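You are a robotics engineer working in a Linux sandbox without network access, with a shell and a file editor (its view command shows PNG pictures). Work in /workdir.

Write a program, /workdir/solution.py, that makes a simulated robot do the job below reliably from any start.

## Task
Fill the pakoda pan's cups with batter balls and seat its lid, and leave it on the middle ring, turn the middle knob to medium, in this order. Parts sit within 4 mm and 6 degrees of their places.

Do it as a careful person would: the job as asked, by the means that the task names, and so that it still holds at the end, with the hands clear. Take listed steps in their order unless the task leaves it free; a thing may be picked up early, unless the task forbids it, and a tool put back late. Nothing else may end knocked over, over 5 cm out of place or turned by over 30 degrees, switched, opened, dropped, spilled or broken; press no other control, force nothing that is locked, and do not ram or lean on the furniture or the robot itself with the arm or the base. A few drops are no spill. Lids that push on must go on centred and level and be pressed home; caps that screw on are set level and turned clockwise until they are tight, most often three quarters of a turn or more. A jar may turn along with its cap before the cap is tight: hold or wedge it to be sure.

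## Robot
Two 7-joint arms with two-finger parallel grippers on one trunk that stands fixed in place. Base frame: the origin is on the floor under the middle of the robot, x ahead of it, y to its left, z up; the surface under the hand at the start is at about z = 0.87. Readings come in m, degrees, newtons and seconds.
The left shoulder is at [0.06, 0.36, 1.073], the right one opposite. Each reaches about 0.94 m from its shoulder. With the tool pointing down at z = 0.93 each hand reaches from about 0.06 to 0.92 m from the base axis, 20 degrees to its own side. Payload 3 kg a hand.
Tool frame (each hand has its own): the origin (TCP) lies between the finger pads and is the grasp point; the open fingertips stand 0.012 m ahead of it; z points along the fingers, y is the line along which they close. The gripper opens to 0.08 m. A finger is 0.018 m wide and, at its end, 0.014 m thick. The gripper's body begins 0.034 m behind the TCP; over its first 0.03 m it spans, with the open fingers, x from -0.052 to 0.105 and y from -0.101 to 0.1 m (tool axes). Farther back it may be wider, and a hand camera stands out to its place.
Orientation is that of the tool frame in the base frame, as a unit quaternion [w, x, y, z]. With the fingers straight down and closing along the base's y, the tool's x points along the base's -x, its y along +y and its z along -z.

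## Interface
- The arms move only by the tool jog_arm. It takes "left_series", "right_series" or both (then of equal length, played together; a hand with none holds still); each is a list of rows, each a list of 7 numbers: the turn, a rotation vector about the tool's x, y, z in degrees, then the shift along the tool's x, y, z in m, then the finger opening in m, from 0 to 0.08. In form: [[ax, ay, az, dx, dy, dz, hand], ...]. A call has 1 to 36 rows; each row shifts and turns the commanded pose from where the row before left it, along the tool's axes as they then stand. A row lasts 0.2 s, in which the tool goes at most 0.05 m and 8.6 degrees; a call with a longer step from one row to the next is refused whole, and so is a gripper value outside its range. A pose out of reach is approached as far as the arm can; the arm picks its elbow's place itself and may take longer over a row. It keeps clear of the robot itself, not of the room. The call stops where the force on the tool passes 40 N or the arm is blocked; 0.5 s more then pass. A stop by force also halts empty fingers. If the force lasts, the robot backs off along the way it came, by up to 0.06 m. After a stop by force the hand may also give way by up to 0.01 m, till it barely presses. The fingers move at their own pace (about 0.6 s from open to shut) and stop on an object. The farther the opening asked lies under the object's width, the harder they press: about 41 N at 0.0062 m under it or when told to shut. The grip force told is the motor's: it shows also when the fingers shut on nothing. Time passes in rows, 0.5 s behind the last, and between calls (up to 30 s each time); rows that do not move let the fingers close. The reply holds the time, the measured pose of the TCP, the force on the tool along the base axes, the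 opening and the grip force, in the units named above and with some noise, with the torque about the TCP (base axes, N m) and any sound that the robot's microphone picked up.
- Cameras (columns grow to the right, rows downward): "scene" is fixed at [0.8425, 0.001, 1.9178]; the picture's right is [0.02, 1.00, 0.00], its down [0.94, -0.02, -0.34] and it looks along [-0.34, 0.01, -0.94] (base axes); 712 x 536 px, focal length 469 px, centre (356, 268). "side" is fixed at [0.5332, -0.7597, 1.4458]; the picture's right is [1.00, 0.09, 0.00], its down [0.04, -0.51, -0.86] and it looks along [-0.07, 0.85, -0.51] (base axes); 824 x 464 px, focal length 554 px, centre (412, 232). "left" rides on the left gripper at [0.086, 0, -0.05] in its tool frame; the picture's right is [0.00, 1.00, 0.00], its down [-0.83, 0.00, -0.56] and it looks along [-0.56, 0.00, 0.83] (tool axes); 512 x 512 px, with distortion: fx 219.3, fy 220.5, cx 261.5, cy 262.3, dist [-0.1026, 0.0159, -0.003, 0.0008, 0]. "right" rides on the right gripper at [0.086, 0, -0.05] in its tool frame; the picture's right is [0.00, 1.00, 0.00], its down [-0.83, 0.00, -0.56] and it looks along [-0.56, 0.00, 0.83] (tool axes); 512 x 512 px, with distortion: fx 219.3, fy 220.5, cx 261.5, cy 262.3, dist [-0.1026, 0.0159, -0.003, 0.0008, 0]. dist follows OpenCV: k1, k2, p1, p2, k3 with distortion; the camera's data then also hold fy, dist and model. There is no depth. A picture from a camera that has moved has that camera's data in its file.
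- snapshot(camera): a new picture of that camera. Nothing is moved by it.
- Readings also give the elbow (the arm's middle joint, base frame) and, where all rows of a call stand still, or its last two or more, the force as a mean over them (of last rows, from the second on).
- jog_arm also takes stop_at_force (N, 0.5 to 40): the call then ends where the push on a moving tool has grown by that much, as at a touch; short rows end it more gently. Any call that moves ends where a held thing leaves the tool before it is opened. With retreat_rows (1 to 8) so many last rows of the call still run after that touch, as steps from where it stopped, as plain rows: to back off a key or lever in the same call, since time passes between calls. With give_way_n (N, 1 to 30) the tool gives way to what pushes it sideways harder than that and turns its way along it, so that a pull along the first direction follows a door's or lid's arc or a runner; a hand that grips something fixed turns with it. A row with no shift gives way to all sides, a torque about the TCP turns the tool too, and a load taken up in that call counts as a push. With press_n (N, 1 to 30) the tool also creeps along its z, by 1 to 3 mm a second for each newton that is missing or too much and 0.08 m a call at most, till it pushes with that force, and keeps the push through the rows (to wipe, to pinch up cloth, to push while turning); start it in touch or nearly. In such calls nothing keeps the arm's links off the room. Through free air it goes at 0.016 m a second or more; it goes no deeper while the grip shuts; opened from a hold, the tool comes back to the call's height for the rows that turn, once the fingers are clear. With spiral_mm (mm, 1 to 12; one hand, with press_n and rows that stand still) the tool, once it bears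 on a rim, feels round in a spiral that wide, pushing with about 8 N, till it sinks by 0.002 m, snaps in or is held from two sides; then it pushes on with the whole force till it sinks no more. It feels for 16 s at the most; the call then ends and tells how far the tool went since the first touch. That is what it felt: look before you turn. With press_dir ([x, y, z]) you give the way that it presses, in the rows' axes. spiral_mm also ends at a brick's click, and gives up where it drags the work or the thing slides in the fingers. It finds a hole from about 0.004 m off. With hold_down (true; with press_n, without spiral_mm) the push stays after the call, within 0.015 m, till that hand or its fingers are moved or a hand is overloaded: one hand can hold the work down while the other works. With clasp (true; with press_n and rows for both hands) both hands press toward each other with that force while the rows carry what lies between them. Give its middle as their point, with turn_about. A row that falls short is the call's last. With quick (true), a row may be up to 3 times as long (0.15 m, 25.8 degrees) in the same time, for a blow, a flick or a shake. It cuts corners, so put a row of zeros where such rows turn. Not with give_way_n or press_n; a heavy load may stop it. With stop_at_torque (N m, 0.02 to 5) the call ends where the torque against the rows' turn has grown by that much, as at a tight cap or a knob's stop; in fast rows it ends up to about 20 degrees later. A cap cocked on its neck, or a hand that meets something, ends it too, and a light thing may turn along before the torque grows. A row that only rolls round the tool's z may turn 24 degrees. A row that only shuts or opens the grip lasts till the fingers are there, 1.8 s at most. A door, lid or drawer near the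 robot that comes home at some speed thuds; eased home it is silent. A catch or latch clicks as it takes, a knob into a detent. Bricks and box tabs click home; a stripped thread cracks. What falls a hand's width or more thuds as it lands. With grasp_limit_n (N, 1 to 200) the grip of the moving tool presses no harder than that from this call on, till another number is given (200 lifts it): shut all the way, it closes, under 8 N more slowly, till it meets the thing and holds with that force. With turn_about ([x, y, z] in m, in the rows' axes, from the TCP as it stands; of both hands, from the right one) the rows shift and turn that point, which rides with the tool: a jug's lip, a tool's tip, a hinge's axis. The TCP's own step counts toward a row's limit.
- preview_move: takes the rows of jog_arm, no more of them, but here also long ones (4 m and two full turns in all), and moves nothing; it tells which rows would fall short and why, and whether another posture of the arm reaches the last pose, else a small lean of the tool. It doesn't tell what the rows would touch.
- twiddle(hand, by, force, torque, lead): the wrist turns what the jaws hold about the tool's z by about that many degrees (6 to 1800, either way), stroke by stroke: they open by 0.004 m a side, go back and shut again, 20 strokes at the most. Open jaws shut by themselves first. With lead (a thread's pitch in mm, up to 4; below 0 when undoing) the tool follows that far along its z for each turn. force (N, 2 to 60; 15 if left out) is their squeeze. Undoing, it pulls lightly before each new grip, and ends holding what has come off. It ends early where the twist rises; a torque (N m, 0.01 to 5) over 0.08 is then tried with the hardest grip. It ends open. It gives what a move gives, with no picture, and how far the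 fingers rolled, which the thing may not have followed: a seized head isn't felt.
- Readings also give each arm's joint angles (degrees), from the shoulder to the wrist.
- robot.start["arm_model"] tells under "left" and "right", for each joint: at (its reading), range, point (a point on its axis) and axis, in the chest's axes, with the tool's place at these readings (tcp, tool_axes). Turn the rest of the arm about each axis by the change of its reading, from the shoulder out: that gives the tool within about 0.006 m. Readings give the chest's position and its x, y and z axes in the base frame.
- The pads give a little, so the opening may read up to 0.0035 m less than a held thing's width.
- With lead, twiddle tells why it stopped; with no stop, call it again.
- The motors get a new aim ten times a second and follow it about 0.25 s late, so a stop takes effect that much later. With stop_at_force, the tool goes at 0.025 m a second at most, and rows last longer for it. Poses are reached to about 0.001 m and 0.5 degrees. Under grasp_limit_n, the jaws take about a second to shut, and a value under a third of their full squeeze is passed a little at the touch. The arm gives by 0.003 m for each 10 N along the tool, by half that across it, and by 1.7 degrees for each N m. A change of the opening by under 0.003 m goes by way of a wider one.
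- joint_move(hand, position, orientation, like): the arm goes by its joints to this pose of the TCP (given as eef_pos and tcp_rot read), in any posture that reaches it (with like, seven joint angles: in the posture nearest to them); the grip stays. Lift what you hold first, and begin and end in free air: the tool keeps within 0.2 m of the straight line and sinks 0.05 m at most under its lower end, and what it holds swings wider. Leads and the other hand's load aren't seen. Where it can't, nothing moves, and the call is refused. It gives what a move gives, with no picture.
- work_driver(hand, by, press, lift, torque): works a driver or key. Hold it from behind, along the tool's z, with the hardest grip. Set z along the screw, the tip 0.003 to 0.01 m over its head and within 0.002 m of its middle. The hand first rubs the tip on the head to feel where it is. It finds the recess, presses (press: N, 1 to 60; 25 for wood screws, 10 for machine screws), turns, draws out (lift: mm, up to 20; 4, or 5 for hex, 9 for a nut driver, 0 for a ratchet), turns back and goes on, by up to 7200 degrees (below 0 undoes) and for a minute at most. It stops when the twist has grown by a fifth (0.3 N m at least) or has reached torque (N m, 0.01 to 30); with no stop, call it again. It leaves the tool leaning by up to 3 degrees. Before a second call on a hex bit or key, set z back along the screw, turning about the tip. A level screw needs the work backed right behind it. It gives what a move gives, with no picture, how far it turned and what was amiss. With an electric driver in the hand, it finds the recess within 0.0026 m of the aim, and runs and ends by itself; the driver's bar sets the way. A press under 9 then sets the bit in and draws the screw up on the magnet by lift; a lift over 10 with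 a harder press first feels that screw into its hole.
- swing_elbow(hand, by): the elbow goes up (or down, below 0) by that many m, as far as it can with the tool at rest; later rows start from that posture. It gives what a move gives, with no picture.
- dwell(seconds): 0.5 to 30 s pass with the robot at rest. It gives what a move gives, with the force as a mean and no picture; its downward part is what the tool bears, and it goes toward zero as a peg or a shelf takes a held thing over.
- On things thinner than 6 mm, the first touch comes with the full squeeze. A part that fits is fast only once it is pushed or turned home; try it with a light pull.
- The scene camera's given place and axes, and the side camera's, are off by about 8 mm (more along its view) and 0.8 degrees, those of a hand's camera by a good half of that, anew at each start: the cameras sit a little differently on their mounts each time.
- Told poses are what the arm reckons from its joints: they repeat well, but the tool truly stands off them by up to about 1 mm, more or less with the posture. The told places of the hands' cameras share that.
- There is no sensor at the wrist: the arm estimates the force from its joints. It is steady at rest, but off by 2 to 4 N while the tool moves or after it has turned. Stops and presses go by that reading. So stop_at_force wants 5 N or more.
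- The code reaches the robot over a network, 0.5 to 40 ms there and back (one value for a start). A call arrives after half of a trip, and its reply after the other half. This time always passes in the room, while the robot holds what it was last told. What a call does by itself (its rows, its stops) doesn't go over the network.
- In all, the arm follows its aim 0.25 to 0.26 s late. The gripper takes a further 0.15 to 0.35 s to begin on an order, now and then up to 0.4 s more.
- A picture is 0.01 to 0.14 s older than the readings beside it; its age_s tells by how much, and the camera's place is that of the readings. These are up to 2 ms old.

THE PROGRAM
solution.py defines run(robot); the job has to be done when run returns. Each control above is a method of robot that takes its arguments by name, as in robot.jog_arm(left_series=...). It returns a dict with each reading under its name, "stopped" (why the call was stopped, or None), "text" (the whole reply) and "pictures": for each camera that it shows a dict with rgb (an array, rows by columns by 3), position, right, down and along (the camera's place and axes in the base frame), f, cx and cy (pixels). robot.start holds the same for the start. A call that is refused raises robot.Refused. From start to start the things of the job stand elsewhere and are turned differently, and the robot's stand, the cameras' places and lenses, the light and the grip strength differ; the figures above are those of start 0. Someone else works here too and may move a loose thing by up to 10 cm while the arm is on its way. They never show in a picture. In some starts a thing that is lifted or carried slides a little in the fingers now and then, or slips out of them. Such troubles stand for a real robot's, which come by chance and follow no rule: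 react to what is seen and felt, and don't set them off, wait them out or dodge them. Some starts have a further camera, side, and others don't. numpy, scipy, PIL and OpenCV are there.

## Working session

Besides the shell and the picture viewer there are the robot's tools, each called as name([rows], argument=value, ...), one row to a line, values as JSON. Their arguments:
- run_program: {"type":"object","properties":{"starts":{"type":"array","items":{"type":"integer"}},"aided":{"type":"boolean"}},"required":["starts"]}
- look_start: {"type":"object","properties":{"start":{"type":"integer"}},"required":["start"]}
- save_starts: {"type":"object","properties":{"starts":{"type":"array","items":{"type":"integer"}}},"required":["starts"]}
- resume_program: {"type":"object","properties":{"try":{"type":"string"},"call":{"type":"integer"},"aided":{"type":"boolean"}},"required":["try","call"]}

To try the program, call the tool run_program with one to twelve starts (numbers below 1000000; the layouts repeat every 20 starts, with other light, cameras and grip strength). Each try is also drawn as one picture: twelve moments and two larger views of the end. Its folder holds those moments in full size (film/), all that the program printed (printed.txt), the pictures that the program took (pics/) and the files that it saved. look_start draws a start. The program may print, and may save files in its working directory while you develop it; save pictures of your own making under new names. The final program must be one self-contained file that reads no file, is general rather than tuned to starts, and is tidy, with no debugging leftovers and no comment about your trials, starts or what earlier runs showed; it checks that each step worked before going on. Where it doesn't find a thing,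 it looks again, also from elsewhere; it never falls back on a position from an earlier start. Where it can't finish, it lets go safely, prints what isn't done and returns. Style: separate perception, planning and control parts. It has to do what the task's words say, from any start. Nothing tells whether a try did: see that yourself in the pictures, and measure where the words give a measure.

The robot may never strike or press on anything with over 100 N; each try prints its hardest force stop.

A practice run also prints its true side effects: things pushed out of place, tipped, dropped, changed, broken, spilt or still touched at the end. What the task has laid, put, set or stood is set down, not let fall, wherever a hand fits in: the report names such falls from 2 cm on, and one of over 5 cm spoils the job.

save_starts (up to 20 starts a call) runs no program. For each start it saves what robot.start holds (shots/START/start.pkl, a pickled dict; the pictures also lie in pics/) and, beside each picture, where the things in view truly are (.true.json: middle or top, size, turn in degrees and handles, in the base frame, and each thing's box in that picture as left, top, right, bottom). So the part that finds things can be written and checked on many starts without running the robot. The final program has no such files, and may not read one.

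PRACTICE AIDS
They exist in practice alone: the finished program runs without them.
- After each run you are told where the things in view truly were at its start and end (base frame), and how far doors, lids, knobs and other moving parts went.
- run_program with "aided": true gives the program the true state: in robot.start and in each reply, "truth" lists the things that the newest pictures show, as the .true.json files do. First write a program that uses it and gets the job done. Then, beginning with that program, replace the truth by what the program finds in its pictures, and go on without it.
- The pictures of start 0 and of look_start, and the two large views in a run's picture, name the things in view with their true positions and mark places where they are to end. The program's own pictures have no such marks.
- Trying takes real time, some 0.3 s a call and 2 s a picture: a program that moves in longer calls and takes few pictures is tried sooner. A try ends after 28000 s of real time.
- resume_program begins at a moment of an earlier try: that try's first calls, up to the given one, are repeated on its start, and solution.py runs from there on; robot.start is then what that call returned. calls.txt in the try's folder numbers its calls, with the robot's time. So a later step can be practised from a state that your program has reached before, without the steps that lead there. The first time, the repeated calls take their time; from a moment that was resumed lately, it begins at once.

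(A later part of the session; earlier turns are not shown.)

```bash
cd /workdir && ls && wc -l src/*.py && cat build.sh && cat src/0_geometry.py src/1_shapes.py src/2_perception.py
```

```text
__pycache__
build.sh
dev
montage.py
pics
runs
shots
solution.py
src
start0
v
   81 src/0_geometry.py
   61 src/1_shapes.py
  209 src/2_perception.py
  164 src/3_finders.py
  216 src/4_planning.py
   91 src/5_control.py
  193 src/6_scene.py
  310 src/7_job.py
 1325 total
#!/bin/bash
# ./build.sh -> with recorder ; ./build.sh final -> clean
cd /workdir
if [ "$1" = final ]; then cat src/[0-9]_*.py > solution.py; else cat src/[0-9]_*.py dev/record.py $1 > solution.py; fi
python3 -m py_compile solution.py && wc -l solution.py
"""Fill the pakoda pan, seat its lid, set it on the middle ring, turn the middle knob to medium.

The parts of this file, in order: geometry, the known shapes of the things, perception (what the
hand cameras show), planning (where the hands go), control (how they get there) and the job.
Lengths are in m, angles in degrees, places in the base frame.
"""
from collections import namedtuple
from itertools import product

import cv2
import numpy as np
from scipy import fft, ndimage
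from scipy.optimize import differential_evolution, least_squares
from scipy.spatial.transform import Rotation

# ======================================================================================= geometry

UP = np.array([0.0, 0.0, 1.0])
FINGERS_DOWN = np.diag([-1.0, 1.0, -1.0])


def turn(axis, angle):
    return Rotation.from_euler(axis, angle, degrees=True).as_matrix()


def heading(angle):
    return turn("z", angle)[:, 0]


def bearing(vector):
    return np.degrees(np.arctan2(vector[1], vector[0]))


def wrap(angle, period=360.0, about=0.0):
    return (angle - about + period / 2) % period - period / 2 + about


def apart(a, b):
    """Distance as seen from above."""
    return np.linalg.norm((np.asarray(a) - b)[..., :2], axis=-1)


def at_height(point, z):
    return np.array([point[0], point[1], z])


class Place(namedtuple("Place", "foot yaw tilt", defaults=[(0.0, 0.0)])):
    """Where a thing stands: the middle of its underside, its turn, and its tilt about x and y."""

    @property
    def axes(self):
        return Rotation.from_rotvec([*self.tilt, 0.0], degrees=True).as_matrix() @ turn("z", self.yaw)

    def to_base(self, points):
        return np.asarray(points) @ self.axes.T + self.foot

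    def raised(self, height):
        return self._replace(foot=self.foot + height * UP)

    def to_own(self, points):
        return (np.asarray(points) - self.foot) @ self.axes


class Pose(namedtuple("Pose", "point axes")):
    """A hand's grasp point and its tool axes."""

    @staticmethod
    def down(point, yaw=0.0, lean=0.0):
        """Fingers down, the camera facing along yaw; lean tips the fingers away from the camera."""
        return Pose(np.asarray(point, float), turn("z", yaw) @ turn("y", -lean) @ FINGERS_DOWN)

    def to_base(self, points):
        return np.asarray(points) @ self.axes.T + self.point

    def shifted(self, shift):
        return Pose(self.point + shift, self.axes)

    def at_height(self, z):
        return Pose(at_height(self.point, z), self.axes)


# ========================================================================================= shapes
# An outline is an array of edge points [x, y, z, normal x, normal y] about a thing's foot.
# The lid's normals point to the brighter side: onto its steel band, and off its dark knob.


def circle(radius, height, centre=(0.0, 0.0)):
    count = int(np.clip(2 * np.pi * radius / 0.005, 24, 100))
    angles = np.linspace(0, 2 * np.pi, count, endpoint=False)
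    normals = np.c_[np.cos(angles), np.sin(angles)]
    return np.c_[radius * normals + centre[:2], np.full(count, height), normals]


def rectangle(half, height, centre=(0.0, 0.0), corner=0.004, spacing=0.003):
    sides = []
    for axis, sign in product((0, 1), (-1, 1)):
        normal, along = sign * np.eye(2)[axis], np.eye(2)[1 - axis]
        end = half[1 - axis] - corner
        sides += [[*(centre + half[axis] * normal + step * along), height, *normal]
                  for step in np.linspace(-end, end, int(2 * end / spacing) + 2)]
    return np.array(sides)


COUNTER_Z = 0.87
TRAY_HALF = np.array([0.1125, 0.365])
TRAY_FLOOR, TRAY_RIM = 0.004, 0.012
TRAY = rectangle(TRAY_HALF, TRAY_RIM, corner=0.02, spacing=0.008)

BALL_RADIUS, BALL_WAIST_HEIGHT, BALL_WIDTH = 0.017, 0.012, 0.031

PAN_RADIUS, PAN_HEIGHT, PAN_PLATE = 0.0937, 0.028, 0.021
PAN_COLOUR = np.array([0.85, 1.0, 1.22])
HANDLE_WIDTH, HANDLE_END, HANDLE_HEIGHT = 0.052, 0.128, 0.020
CUPS = np.array([np.zeros(3)] + [0.056 * heading(30 + 60 * k) for k in range(6)])
CUP_SEATS = CUPS + 0.019 * UP
HANDLES = np.vstack([rectangle((HANDLE_WIDTH / 2, 0.016), 0.025, (0.0, side * (HANDLE_END - 0.016)))
                     for side in (-1, 1)])
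HANDLES = HANDLES[HANDLES[:, 1] * HANDLES[:, 4] >= 0]
PAN_BODY = np.vstack([circle(PAN_RADIUS, PAN_HEIGHT), HANDLES])
PAN = np.vstack([PAN_BODY] + [circle(0.0242, PAN_PLATE, cup) for cup in CUPS])
EMPTY_PAN = np.vstack([PAN] + [circle(0.0145, 0.0067, cup) for cup in CUPS])

LID_RADIUS, LID_KNOB_RADIUS, LID_HEIGHT = 0.0886, 0.016, 0.060
LID_BAND = np.vstack([circle(LID_RADIUS, 0.010) * [1, 1, 1, -1, -1], circle(0.083, 0.0105)])
LID_KNOB = circle(LID_KNOB_RADIUS, LID_HEIGHT - 0.003)
LID = np.vstack([LID_BAND] + 3 * [LID_KNOB])
COVERED_PAN = np.vstack([PAN, HANDLES, LID_BAND + [0, 0, PAN_PLATE, 0, 0]])

PANEL_HEIGHT, RING_HEIGHT = 0.021, 0.046
KNOB_PITCH, KNOB_RADIUS, KNOB_HEIGHT = 0.078, 0.0165, 0.026
KNOB = circle(KNOB_RADIUS, 0.012)
KNOB_ROW = np.vstack([KNOB + [0, k * KNOB_PITCH, 0, 0, 0] for k in range(-2, 3)])
BURNER = np.vstack([circle(0.0603, -0.009), circle(0.0287, -0.009)])
SUPPORT_FRAME = rectangle((0.2105, 0.1155), -0.021, corner=0.01, spacing=0.008)

FRYING_PAN_RADIUS, FRYING_PAN_HEIGHT = 0.1025, 0.045
FRYING_PAN = circle(FRYING_PAN_RADIUS, FRYING_PAN_HEIGHT)
FRYING_HANDLE = rectangle((0.055, 0.011), 0.057, (0.2125, 0.0))
FRYING_HANDLE_AXIS = np.array([[0.1025, 0.0, 0.042], [0.26, 0.0, 0.056]])
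FRYING_HANDLE_RADIUS = 0.013


# ===================================================================================== perception


def edge_field(image):
    """Each pixel's edge as a complex number: twice the angle of its normal, strength 0 to 1."""
    slope = (cv2.Sobel(image, cv2.CV_32F, 1, 0) + 1j * cv2.Sobel(image, cv2.CV_32F, 0, 1)) / 8
    return (slope ** 2).mean(axis=2) / ((np.abs(slope) ** 2).mean(axis=2) + 4.0)


Camera = namedtuple("Camera", "mount gains", defaults=[np.zeros(6), np.ones(3)])
Camera.__doc__ = "A hand camera's error on its mount (a shift and a turn) and the gains that undo its colour cast."


class View:
    """A hand camera's picture, and where it was taken from."""

    def __init__(self, picture, hand_pose, opening, camera):
        self.rgb = cv2.GaussianBlur(np.asarray(picture["rgb"], np.float32), (0, 0), 0.7)
        self.balanced = np.minimum(self.rgb * camera.gains, 255 * camera.gains.min())
        self.edges = edge_field(self.rgb)
        self.focal = np.array([picture["f"], picture.get("fy", picture["f"])])
        self.centre = np.array([picture["cx"], picture["cy"]])
        self.distortion = np.array(picture.get("dist", np.zeros(5)), float)
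        axes = np.array([picture["right"], picture["down"], picture["along"]]).T
        self.told = Pose(np.array(picture["position"]), Rotation.from_matrix(axes).as_matrix())
        self.remount(camera.mount)
        self.clear = self._clear_of_gripper(hand_pose, opening)

    def remount(self, mount):
        self.eye = self.told.to_base(mount[:3])
        self.axes = self.told.axes @ Rotation.from_rotvec(mount[3:]).as_matrix()

    def _clear_of_gripper(self, hand_pose, opening):
        def pixels(points):
            return np.round(self.project(hand_pose.to_base(points))).astype(np.int32)

        rows, columns = self.rgb.shape[:2]
        mask = np.zeros((rows, columns), np.uint8)
        mask[3:-3, 3:-3] = 1
        finger = [(-0.002, 0.015), (0.017, 0.015), (0.0, -0.034), (0.032, -0.034)]
        for side in (-1, 1):
            corners = [[x, side * (opening / 2 + y), z] for x in (-0.013, 0.013) for y, z in finger]
            cv2.fillConvexPoly(mask, cv2.convexHull(pixels(corners)), 0)
        body = pixels([[0.029, y, -0.034] for y in np.linspace(-0.07, 0.07, 15)])
        cv2.fillPoly(mask, [np.vstack([body, [[2 * columns, rows], [-columns, rows]]]).astype(np.int32)], 0)
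        return mask > 0

    def project(self, points):
        seen = (np.asarray(points) - self.eye) @ self.axes
        depth = np.maximum(seen[..., 2], 1e-3)
        x, y = seen[..., 0] / depth, seen[..., 1] / depth
        k1, k2, p1, p2, k3 = self.distortion
        r2 = np.minimum(x * x + y * y, 4.0)
        gain = 1 + r2 * (k1 + r2 * (k2 + r2 * k3))
        bent = np.stack([x * gain + 2 * p1 * x * y + p2 * (r2 + 2 * x * x),
                         y * gain + p1 * (r2 + 2 * y * y) + 2 * p2 * x * y], axis=-1)
        return (bent * self.focal + self.centre).clip(-1e4, 1e4)

    def rays(self, pixels):
        """Unit directions from the eye."""
        lens = np.array([[self.focal[0], 0, self.centre[0]], [0, self.focal[1], self.centre[1]], [0, 0, 1]])
        flat = cv2.undistortPointsIter(np.asarray(pixels, float).reshape(-1, 1, 2), lens, self.distortion,
                                       None, None, (cv2.TERM_CRITERIA_COUNT, 30, 0)).reshape(-1, 2)
        rays = np.c_[flat, np.ones(len(flat))] @ self.axes.T
        return rays / np.linalg.norm(rays, axis=1, keepdims=True)

    def at_level(self, points, z):
        """The points on the same lines of sight at another height."""
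        sights = points - self.eye
        return self.eye + sights * (z - self.eye[2]) / sights[..., 2:]

    def nearest(self, image, pixels):
        column, row = np.moveaxis(np.round(pixels).astype(int), -1, 0)
        return image[row.clip(0, image.shape[0] - 1), column.clip(0, image.shape[1] - 1)]

    def shows(self, pixels):
        return self.nearest(self.clear, pixels)

    def colours(self, pixels):
        """The colours at a two-dimensional array of pixels."""
        return cv2.remap(self.rgb, pixels.astype(np.float32), None, cv2.INTER_CUBIC)

    def trace(self, outline, place):
        """An outline's pixels, and its normals there."""
        tangents = np.c_[-outline[:, 4], outline[:, 3], np.zeros(len(outline))]
        pixels = self.project(place.to_base(outline[:, :3]))
        along = self.project(place.to_base(outline[:, :3] + 1e-4 * tangents)) - pixels
        along /= np.linalg.norm(along, axis=1, keepdims=True) + 1e-12
        return pixels, np.c_[along[:, 1], -along[:, 0]]


def agreement(views, outline, place):
    """How well the pictures' edges follow an outline: near 0 by chance, 1 at best."""
    total = shown = 0
    for view in views:
        pixels, normals = view.trace(outline, place)
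        seen = view.shows(pixels)
        total += (view.nearest(view.edges, pixels) * (normals @ [1, -1j]) ** 2).real[seen].sum()
        shown += seen.sum()
    return total / max(shown, 0.6 * len(outline))


def scan(views, outline, around, reach, yaws=(0.0,), cell=0.002, possible=lambda feet: True):
    """The possible place within reach (in x and y) of a point where an outline suits the pictures best."""
    inner = np.ceil(np.broadcast_to(reach, 2) / cell).astype(int)
    margin = int(np.linalg.norm(outline[:, :2], axis=1).max() / cell) + 3
    xs, ys = [np.arange(size) - size // 2 for size in map(fft.next_fast_len, 2 * (inner + margin))]
    grid = np.dstack([*np.meshgrid(xs, ys), np.zeros((len(ys), len(xs)))])
    levels = []
    for height in np.unique(outline[:, 2]):
        field = np.zeros(grid.shape[:2], np.complex64)
        for view in views:
            pixels = view.project(around + cell * grid + height * UP)
            seen = cv2.erode(view.shows(pixels).astype(np.uint8), np.ones((3, 3)))
            field += edge_field(view.colours(pixels)) * seen
        levels.append((outline[outline[:, 2] == height], fft.fft2(field)))
    allowed = (np.abs(grid[..., :2]) <= inner).all(axis=2) & possible(around + cell * grid)
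    best_score, best = -np.inf, None
    for yaw in yaws:
        spin, spectrum = np.exp(1j * np.radians(yaw)), 0
        for points, field in levels:
            spots = (points[:, :2] @ [1, 1j]) * spin / cell
            stencil = np.zeros_like(field)
            np.add.at(stencil, (np.round(spots.imag).astype(int), np.round(spots.real).astype(int)),
                      ((points[:, 3:] @ [1, 1j]) * spin) ** 2)
            spectrum = spectrum + field * fft.fft2(stencil).conj()
        scores = np.where(allowed, cv2.GaussianBlur(fft.ifft2(spectrum).real, (0, 0), 0.6), -np.inf)
        index = np.unravel_index(scores.argmax(), scores.shape)
        if scores[index] > best_score:
            best_score, best = scores[index], Place(around + cell * grid[index], yaw)
    return best


def match_edges(view, outline, place, reach):
    """Outline points that have an edge within reach pixels, with that edge's pixel and normal."""
    pixels, normals = view.trace(outline, place)
    steps = np.arange(-reach - 1, reach + 1.1, 0.5)
    lines = pixels[:, None] + normals[:, None] * steps[:, None]
    sideways = (normals @ [[0, 1], [-1, 0]])[:, None]
    profile = sum(view.colours(lines + offset * sideways) for offset in (-1.5, 0, 1.5)) / 3
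    slope = np.linalg.norm(profile[:, 2:] - profile[:, :-2], axis=2)
    before, here, after, steps = slope[:, :-2], slope[:, 1:-1], slope[:, 2:], steps[2:-2]
    peaks = (here >= before) & (here > after) & (here > 2.5)
    merit = peaks * np.sqrt(here) * np.exp(-(steps / reach) ** 2)
    best = np.arange(len(pixels)), merit.argmax(axis=1)
    found = (merit[best] > 0) & view.shows(lines[:, 0]) & view.shows(lines[:, -1])
    offset = steps[best[1]] + 0.25 * (before - after)[best] / np.minimum((before - 2 * here + after)[best], -1e-6)
    return outline[found, :3], (pixels + normals * offset[:, None])[found], normals[found]


def edge_errors(views, matches, place):
    return np.concatenate([((view.project(place.to_base(points)) - pixels) * normals).sum(axis=1)
                           for view, (points, pixels, normals) in zip(views, matches)])


def nudged(place, change, free):
    """A place changed by mm and degrees in its free coordinates: x, y, z, the turn t, the tilts a, b."""
    step = np.zeros(6)
    step[["xyztab".index(name) for name in free]] = change
    return Place(place.foot + step[:3] / 1000, place.yaw + step[3], place.tilt + step[4:])


def refine(views, outline, place, free="xy", reaches=(4, 3, 2, 2)):
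    """Fit a roughly known place to the pictures' edges."""
    for reach in reaches:
        matches = [match_edges(view, outline, place, reach) for view in views]
        if sum(len(match[0]) for match in matches) < 10:
            break
        fit = least_squares(lambda change: edge_errors(views, matches, nudged(place, change, free)),
                            np.zeros(len(free)), loss="cauchy", f_scale=reach / 5)
        place = nudged(place, fit.x, free)
    return place


def refine_by_contrast(views, outline, place, shift, tilt):
    """The place, within shift mm and tilt degrees, where the pictures brighten most along the normals."""
    points, across = outline[::2, :3], 0.002 * np.pad(outline[::2, 3:], ((0, 0), (0, 1)))
    probes = np.vstack([points + across, points - across]) @ place.axes.T

    def darkening(changes):
        tilts = Rotation.from_rotvec(np.pad(changes[3:].T, ((0, 0), (0, 1))), degrees=True)
        spots = place.foot + changes[:3].T[:, None] / 1000 + probes @ tilts.inv().as_matrix()
        lights = [np.split(view.colours(view.project(spots)).mean(axis=2), 2, axis=1) for view in views]
        return sum(np.tanh(2 * (behind - ahead) / (behind + ahead + 20)).mean(axis=1) for ahead, behind in lights)

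    fit = differential_evolution(darkening, 3 * [(-shift, shift)] + 2 * [(-tilt, tilt)], popsize=40, maxiter=80,
                                 tol=0.002, seed=0, polish=False, vectorized=True, updating="deferred")
    return nudged(place, fit.x, "xyzab")


def calibrate(views, outline, places):
    """A camera's mount error and a thing's true place, from where each of its views shows the thing."""
    units = np.r_[[1e-3] * 3, [np.radians(0.1)] * 3]
    mount, place = np.zeros(6), places[0]

    def errors(values):
        for view in views:
            view.remount(values[:6] * units)
        return np.r_[edge_errors(views, matches, nudged(place, values[6:], "xyzt")), 0.05 * values[:6]]

    for scale in (5.0, 0.6, 0.4, 0.4):
        matches = [match_edges(view, outline, seen, 2) for view, seen in zip(views, places)]
        values = least_squares(errors, np.r_[mount, np.zeros(4)], loss="cauchy", f_scale=scale).x
        errors(values)
        mount, place = values[:6], nudged(place, values[6:], "xyzt")
        places = [place] * len(views)
    return mount * units, place
```

```bash
cd /workdir && cat src/3_finders.py src/4_planning.py
```

```text
def find(views, outline, around, reach, yaws=(0.0,), cell=0.002, free=None, least=0.5):
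    """Where the views show an outline, or None if they don't."""
    free = free or ("xyt" if len(yaws) > 1 else "xy")
    place = refine(views, outline, scan(views, outline, around, reach, yaws, cell), free)
    return place if agreement(views, outline, place) >= least else None


def best_fit(view, outline, places):
    return max(places, key=lambda place: agreement([view], outline, place), default=None)


def yaws_near(yaw, spread, step=2.0):
    return yaw + np.arange(-spread, spread + step / 2, step)


def find_at_any_height(view, outline, around, reach, yaws):
    """As find, for a thing that may stand on something else, or a camera whose mount error is unknown."""
    rough = scan([view], outline, around, reach, yaws, cell=0.003)
    tries = [find([view], outline, rough.foot + lift * UP, 0.02, yaws_near(rough.yaw, 4), free="xyzt")
             for lift in np.linspace(-0.021, 0.021, 7)]
    return best_fit(view, outline, filter(None, tries))


def find_frying_pan(view, around, reach):
    bowl = find([view], FRYING_PAN, around, reach)
    return bowl and best_fit(view, FRYING_HANDLE, [Place(bowl.foot, yaw) for yaw in np.arange(-180, 180, 0.5)])


def find_lid(view, around, reach):
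    """Roughly where the lid lies, be it on the tray, on the pan or partly on each.

    The filled pan has much the same outline, but batter where the lid has its knob.
    """
    batter = ndimage.uniform_filter(is_batter(view.balanced).astype(float), 15) > 0.2

    def knob_fits(feet):
        return ~view.nearest(batter, view.project(feet + LID_HEIGHT * UP))

    tries = [refine([view], LID, scan([view], LID, around + lift * UP, reach, possible=knob_fits), "xyz")
             for lift in (0, 0.01, 0.02, 0.03)]
    return best_fit(view, LID, [lid for lid in tries if knob_fits(lid.foot) and agreement([view], LID, lid) > 0.35])


def lid_is_seated(views, pan):
    seat = pan.foot + PAN_PLATE * UP
    band = find(views, LID_BAND, seat, 0.006, cell=0.001, least=0.75)
    return band is not None and apart(band.foot, seat) < 0.0032


def beyond_tray(points, tray):
    """How far points lie outside the tray's rim; negative inside it."""
    return (np.abs(tray.to_own(points)[..., :2]) - TRAY_HALF).max(axis=-1)


def plate_colour(view, pan):
    """The colour of the pan's plate between the cups."""
    spots = [radius * heading(angle) + PAN_PLATE * UP
             for angle in range(0, 360, 60) for radius in np.linspace(0.066, 0.080, 8)]
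    return np.median(view.nearest(view.rgb, view.project(pan.to_base(spots))), axis=0)


def colour_gains(views, pan):
    plate = np.median([plate_colour(view, pan) for view in views], axis=0)
    return PAN_COLOUR * plate[1] / plate


def is_batter(rgb):
    return rgb[..., :2].min(axis=-1) - rgb[..., 2] > 0.11 * (rgb[..., :2].mean(axis=-1) + 40)


def ball_rays(view, z):
    """The lines of sight to round yellow blobs that would have a ball's size at about this height."""
    size = view.focal[0] * BALL_RADIUS / (view.eye[2] - z)
    brush = cv2.getStructuringElement(cv2.MORPH_ELLIPSE, (2 * int(0.2 * size) + 1,) * 2)
    blobs = ndimage.binary_fill_holes(ndimage.binary_closing(is_batter(view.balanced) & view.clear, brush))
    depth = ndimage.distance_transform_edt(blobs)
    border = np.argwhere(depth == 1)[:, ::-1]
    rays = []
    while depth.max() > 0.4 * size:
        _, radius, _, middle = cv2.minMaxLoc(depth)
        cv2.circle(depth, middle, int(1.5 * radius) + 1, 0, cv2.FILLED)
        rim = view.rays(border[apart(border, middle) < 1.5 * radius + 1])
        axis = np.linalg.lstsq(rim, np.ones(len(rim)), rcond=None)[0]
        ray = axis / np.linalg.norm(axis)
        radii = np.linalg.norm(np.cross(rim, ray), axis=1) * (z - view.eye[2]) / ray[2]
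        if len(rim) > 3.5 * radius and 0.7 < radii.mean() / BALL_RADIUS < 1.35:
            rays.append(ray)
    return np.reshape(rays, (-1, 3))


def find_balls(view, z):
    """The balls in view, taken to lie at this height."""
    return view.at_level(view.eye + ball_rays(view, z), z)


def resting_height(ball, tray):
    """The height of a ball's middle on the tray or on the counter beside it."""
    return tray.foot[2] + BALL_WAIST_HEIGHT + TRAY_FLOOR * (beyond_tray(ball, tray) < 0)


def triangulate_ball(first, rough, second, tray):
    """The middle of the ball that the first view showed at a rough place, if the second one agrees."""
    sight = (rough - first.eye) / np.linalg.norm(rough - first.eye)
    resting = resting_height(rough, tray)
    for ray in ball_rays(second, rough[2]):
        lengths = np.linalg.lstsq(np.c_[sight, -ray], second.eye - first.eye, rcond=None)[0]
        one, other = first.eye + lengths[0] * sight, second.eye + lengths[1] * ray
        if np.linalg.norm(one - other) < 0.007 and -0.011 < other[2] - resting < 0.037:
            z = other[2] if other[2] > resting + 0.008 else resting
            return (first.at_level(one, z) + second.at_level(other, z)) / 2
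    return None


def shows_batter(view, pan, point):
    """Whether a ball lies at a point in the pan. The oil there is yellow too, but dark, and its glints are white."""
    disc = np.vstack([circle(radius, 0.006)[:, :3] for radius in (0.004, 0.008, 0.011, 0.014)])
    colours = view.nearest(view.balanced, view.project(point + disc))
    return (is_batter(colours) & (colours[:, 1] > 1.8 * plate_colour(view, pan)[1])).mean() > 0.55


def empty_cups(view, pan):
    return [cup for cup, seat in enumerate(pan.to_base(CUP_SEATS)) if not shows_batter(view, pan, seat)]


def support_shift(before, after, ring):
    """How far the ring's loose wire support has moved between two views from the same side."""
    bars = SUPPORT_FRAME[SUPPORT_FRAME[:, 0] < -0.11]
    across = np.c_[bars[:, 3:], np.zeros(len(bars))]
    strips = ring + bars[:, None, :3] + across[:, None] * np.linspace(-0.006, 0.006, 9)[:, None]

    def pattern(view, shift):
        light = view.colours(view.project(strips + shift)).mean(axis=2)
        light -= light.mean(axis=1, keepdims=True)
        return light / (np.linalg.norm(light, axis=1, keepdims=True) + 10)

    known = pattern(before, 0)
    shifts = np.array(list(product(range(-40, 41), range(-15, 16), [0]))) / 1000
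    return max(shifts, key=lambda shift: (known * pattern(after, shift)).sum())


def find_middle_knob(view, around, reach):
    """The middle of the row of knobs, if each of the five is plainly there."""
    row = find([view], KNOB_ROW, around, reach, yaws_near(0, 10, 1))
    return row if row and all(agreement([view], knob, row) > 0.45 for knob in np.split(KNOB_ROW, 5)) else None


def read_pointer(view, knob):
    """The bearing of the white mark on a knob, or None if there is none to see."""
    steps = np.arange(-0.0145, 0.0146, 0.0005)
    spots = np.dstack([*np.meshgrid(steps, steps), np.full((len(steps),) * 2, KNOB_HEIGHT)])
    light = view.colours(view.project(knob.foot + spots)).mean(axis=2)
    inside = apart(spots, 0) <= steps[-1]
    dark, bright = np.percentile(light[inside], (50, 98))
    white = inside & (light > (dark + bright) / 2)
    count, labels, sizes, _ = cv2.connectedComponentsWithStats(white.astype(np.uint8))
    if count < 2 or bright < dark + 40:
        return None
    mark = spots[labels == 1 + sizes[1:, cv2.CC_STAT_AREA].argmax()]
    middle = mark.mean(axis=0)
    length = np.linalg.svd(mark - middle, full_matrices=False)[2][0]
    pointer = wrap(bearing(length), 180, about=bearing(middle))
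    return pointer if abs(pointer - bearing(middle)) < 20 else None


# ======================================================================================= planning

SIDES = {"left": 1, "right": -1}
SHOULDERS = {hand: np.array([0.06, 0.36 * side, 1.073]) for hand, side in SIDES.items()}
FULL_STRETCH, FULL_FOLD = 0.712, 0.285
WRIST_BACK, WRIST_ASIDE = 0.207, 0.088
CAMERA = np.array([0.086, 0.0, -0.05])
GRIPPER_BODY = np.array(list(product((-0.03, 0.03), np.linspace(-0.102, 0.102, 15), (-0.034, -0.07)))
                        + list(product((-0.052, 0.07, 0.09, 0.105), (-0.02, 0.02), (-0.034,))))
GRIPPER = np.vstack([GRIPPER_BODY, [[0.0, y, 0.012] for y in (-0.045, 0.0, 0.045)]])
PAN_SHAPE = np.vstack([PAN_BODY[::3, :3], PAN_BODY[::3, :3] * [1, 1, 0], CUPS])
TRAVEL_Z = COUNTER_Z + 0.16
BALL_OPENING, BALL_RELEASE = 0.048, 0.041
HANDLE_CLEAR = 0.035
SLIDE_LAG = 0.0022
LID_GRIP = LID_HEIGHT - 0.006

Hold = namedtuple("Hold", "hand lean tilt")
Carry = namedtuple("Carry", "holds landing")


def reachable(hand, pose, spare=0.0):
    """Whether the wrist lies within the arm's length of the shoulder."""
    tool_z = pose.axes[:, 2]
    wrist = pose.point - WRIST_BACK * tool_z - SHOULDERS[hand]
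    across = np.linalg.norm(np.cross(wrist, tool_z), axis=-1)
    return np.hypot(wrist @ tool_z, across - WRIST_ASIDE) <= FULL_STRETCH - spare


def within_reach(hand, pose):
    """The pose, drawn back toward the shoulder as far as that is needed."""
    while not reachable(hand, pose, spare=0.004) and apart(pose.point, SHOULDERS[hand]) > 0.3:
        pose = pose.shifted(0.005 * heading(bearing(SHOULDERS[hand] - pose.point)))
    return pose


def from_above(hand, point, yaw):
    """Fingers down at a point; near the shoulder the hand leans out, as the arm can't fold that far."""
    lean = np.arcsin(np.clip((FULL_FOLD - apart(point, SHOULDERS[hand])) / WRIST_BACK, 0, 0.5))
    hinge = heading(bearing(point - SHOULDERS[hand]) + 90)
    return Pose(point, Rotation.from_rotvec(lean * hinge).as_matrix() @ Pose.down(point, yaw).axes)


def viewpoint(hand, target, distance, yaw, lean, sight=27.0):
    """A pose that shows the target, sight degrees off the fingers' line; it leans if need be to reach."""
    axes = Pose.down(target, yaw, lean).axes
    offset = -CAMERA - distance * turn("y", -sight) @ UP
    hinge = heading(bearing(target - SHOULDERS[hand]) - 90)
    for tilt in range(0, 46, 3):
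        leaning = Rotation.from_rotvec(tilt * hinge, degrees=True).as_matrix() @ axes
        pose = Pose(target + leaning @ offset, leaning)
        if reachable(hand, pose, spare=0.012):
            break
    return pose


def camera_over(hand, target, height, yaw, lean=-18.0):
    return viewpoint(hand, target, height, yaw, lean, sight=-lean)


def frying_pan_gap(pose, frying_pan, shape=GRIPPER):
    """How far a gripper, or another shape, keeps from the frying pan. The pose may hold many points."""
    if frying_pan is None:
        return np.full(pose.point.shape[:-1], np.inf)
    points = frying_pan.to_own(pose.point[..., None, :] + shape @ pose.axes.T)
    bowl = np.hypot((apart(points, 0) - FRYING_PAN_RADIUS).clip(0), (points[..., 2] - FRYING_PAN_HEIGHT).clip(0))
    root, length = FRYING_HANDLE_AXIS[0], FRYING_HANDLE_AXIS[1] - FRYING_HANDLE_AXIS[0]
    share = ((points - root) @ length / (length @ length)).clip(0, 1)
    handle = np.linalg.norm(points - root - share[..., None] * length, axis=-1) - FRYING_HANDLE_RADIUS
    return np.minimum(bowl, handle).min(axis=-1)


def fingertips(opening):
    """The corners of the fingers' ends in the tool's axes."""
    return np.array([[x, side * (opening / 2 + y), 0.012]
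                     for side in (-1, 1) for x in (-0.009, 0.009) for y in (0, 0.014)])


def ball_grasp(hand, ball, others, scene):
    """The grasp of a ball that leaves the open fingers the most room."""
    point = ball + 0.011 * UP
    on_pan = apart(ball, scene.pan.foot) < PAN_RADIUS
    if on_pan:
        point[2] = max(point[2], scene.pan.foot[2] + PAN_PLATE + 0.014)
    discs = [(other, BALL_RADIUS + 0.003) for other in others]
    discs += [(scene.pan.to_base([0, side * 0.105, 0]), 0.035) for side in (-1, 1)]
    fingers = [[x, side * (BALL_OPENING / 2 + y), 0] for side in (-1, 1) for x in (-0.009, 0.009) for y in (0, 0.018)]

    def merit(yaw):
        pose = from_above(hand, point, yaw)
        tips = pose.to_base(fingers)
        gaps = [apart(tips, centre) - radius for centre, radius in discs]
        gaps.append((apart(tips, scene.pan.foot) - PAN_RADIUS) * (-1 if on_pan else 1) - 0.004)
        gaps.append(beyond_tray(tips, scene.tray) * np.sign(beyond_tray(ball, scene.tray)) - 0.004)
        headroom = pose.to_base(GRIPPER_BODY)[:, 2].min() - point[2] - 0.008
        room = min(np.min(gaps), headroom, frying_pan_gap(pose, scene.frying_pan) - 0.01, 0.012)
        return room - 1e-5 * abs(yaw + 20 * SIDES[hand]) - (not reachable(hand, pose.at_height(TRAVEL_Z)))

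    return from_above(hand, point, max(-SIDES[hand] * np.arange(-45, 135, 5), key=merit))


def cup_yaw(hand, pan, cup):
    """The turn at which the fingers stand between the neighbours of a cup."""
    if cup == 0:
        return wrap(pan.yaw + 30, 60, about=-30 * SIDES[hand])
    return wrap(pan.yaw + bearing(CUPS[cup]), 180, about=-50 * SIDES[hand])


def ball_release(hand, grasp, pan, cup):
    """The lowest pose over a cup. It leans as the grasp did, so that the ball lands on its flat underside."""
    upright = Pose.down(pan.to_base(CUPS[cup] + PAN_PLATE * UP), cup_yaw(hand, pan, cup))
    leaning = upright._replace(axes=turn("z", bearing(upright.axes[:, 1]) - bearing(grasp.axes[:, 1])) @ grasp.axes)
    pose = leaning if reachable(hand, leaning, spare=0.01) else upright
    return pose.shifted((0.003 - (fingertips(BALL_RELEASE) @ pose.axes[2]).min()) * UP)


def lid_grasp(lid, yaw):
    """Fingers at the lid's knob, along its axis if it is plainly tilted."""
    stance = Place(lid.foot, 0.0, lid.tilt) if np.hypot(*lid.tilt) > 2 else Place(lid.foot, 0.0)
    return Pose(lid.to_base(LID_GRIP * UP), stance.axes @ Pose.down(lid.foot, yaw).axes)


def handle_grasp(hold, pan):
    """Fingers across a handle's width, the camera outward. A tilt away from the robot gains reach."""
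    side = SIDES[hold.hand]
    axes = turn("z", pan.yaw) @ turn("y", -hold.tilt) @ Pose.down(pan.foot, -90 * side, hold.lean).axes
    pads = pan.to_base([0, side * (0.110 + 0.00025 * hold.lean), HANDLE_HEIGHT - 0.0003 * (13 - hold.tilt)])
    return Pose(pads - 0.005 * axes[:, 2], axes)


def held_pan(hold, pose):
    """The place of a level pan whose handle is in a hand at this pose."""
    def grasp(yaw):
        return handle_grasp(hold, Place(np.zeros(3), yaw))

    yaw = wrap(bearing(pose.axes[:, 1]) - bearing(grasp(0).axes[:, 1]))
    return Place(pose.point - grasp(yaw).point, yaw)


def handle_approach(hold, pan, height):
    return handle_grasp(hold, pan).shifted(height * turn("z", pan.yaw) @ turn("y", -hold.tilt) @ UP)


def sunken_grasp(lost, firm, pan, droop):
    """The grasp of a handle that has swung down about the other one, which is still held."""
    hinge = handle_grasp(firm, pan)
    swing = Rotation.from_rotvec(droop * hinge.axes[:, 1], degrees=True)
    point = hinge.point + swing.apply(handle_grasp(lost, pan).point - hinge.point)
    return Pose(point, handle_grasp(lost._replace(lean=np.clip(lost.lean + droop, lost.lean, 20)), pan).axes)


def nose_up(pose, pan):
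    """A handle grasp that tips the pan's far edge up, over the tips of the wires that it slides toward."""
    roll = Rotation.from_rotvec(5 * heading(pan.yaw - 90), degrees=True).as_matrix()
    return Pose(pan.foot + roll @ (pose.point - pan.foot) + 0.005 * UP, roll @ pose.axes)


def holds_of(hand):
    """A hand's ways to hold a handle, the surest first."""
    leans = (0, -10) if hand == "left" else (20,)
    return [Hold(hand, lean, tilt) for tilt in (0, 5, 9, 13) for lean in leans]


def can_hold(hold, pan, frying_pan, lift=0.0):
    """Whether the hand fits at the handle, and reaches it and a little higher."""
    pose = handle_grasp(hold, pan)
    unfolded = apart(pose.point - WRIST_BACK * pose.axes[:, 2], SHOULDERS[hold.hand]) > FULL_FOLD
    reached = reachable(hold.hand, pose) & reachable(hold.hand, pose.shifted(lift * UP))
    return unfolded & reached & (frying_pan_gap(pose, frying_pan) > 0.010)


def plan_carry(ring, frying_pan):
    """How both hands hold the pan, and the place nearest the ring's middle where they can set it down."""
    shifts = np.array(list(product(np.arange(-0.075, 0.001, 0.005), np.arange(-0.04, 0.021, 0.005), [0.0])))
    best_cost, best = np.inf, None
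    for yaw in range(-30, 21, 5):
        landings = Place(ring + shifts, yaw)
        fits = {hold: can_hold(hold, landings, frying_pan, HANDLE_CLEAR) for hand in SIDES for hold in holds_of(hand)}
        for left, right in product(holds_of("left"), holds_of("right")):
            costs = apart(shifts, 0) + 0.0001 * (left.tilt ** 2 + right.tilt ** 2 + abs(yaw) - left.lean)
            costs[~(fits[left] & fits[right])] = np.inf
            if costs.min() < best_cost:
                best_cost, best = costs.min(), Carry((left, right), Place(ring + shifts[costs.argmin()], yaw))
    return best


def plan_route(carry, start, frying_pan):
    """Places that take the pan along the tray, then low over the hob and round the frying pan's handle."""
    def clear(places):
        pan_gap = frying_pan_gap(Pose(places.foot, places.axes), frying_pan, PAN_SHAPE)
        return (pan_gap > 0.025).all() and all(can_hold(hold, places, frying_pan).all() for hold in carry.holds)

    detours = product(np.arange(0.02, 0.12, 0.005), np.arange(0, 0.25, 0.02), np.arange(0.02, 0.15, 0.03))
    for lift, aside, short in sorted(detours, key=lambda detour: detour[0] + 0.15 * detour[1] - 0.01 * detour[2]):
        corner = carry.landing.foot + [-short, -aside, lift]
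        feet = [np.r_[start.foot[0], corner[1:]], corner, carry.landing.foot + min(lift, HANDLE_CLEAR) * UP]
        if all(clear(Place(np.linspace(a, b, 40), carry.landing.yaw)) for a, b in zip(feet, feet[1:])):
            return [start.raised(0.012), *(Place(foot, carry.landing.yaw) for foot in feet), carry.landing.raised(0.01)]
    return None


def plan_slide(hand, pan, ring, frying_pan):
    """A hold, and the least turned place on the ring's middle to which one hand can slide the pan.

    The place lies a little past the middle, as the pan lags behind a hand that pushes it crosswise.
    """
    crosswise = heading(pan.yaw)
    aim = ring + SLIDE_LAG * crosswise * (crosswise @ (ring - pan.foot)) / apart(ring, pan.foot)
    options = sorted(product(holds_of(hand), range(0, 61, 5)), key=lambda option: (max(option[0].tilt, 5), option[1]))
    for hold, change in options:
        goal = Place(aim, pan.yaw + change * SIDES[hand])
        if can_hold(hold, pan, frying_pan, 0.025) and can_hold(hold, goal, frying_pan, HANDLE_CLEAR):
            return hold, goal
    return None
```

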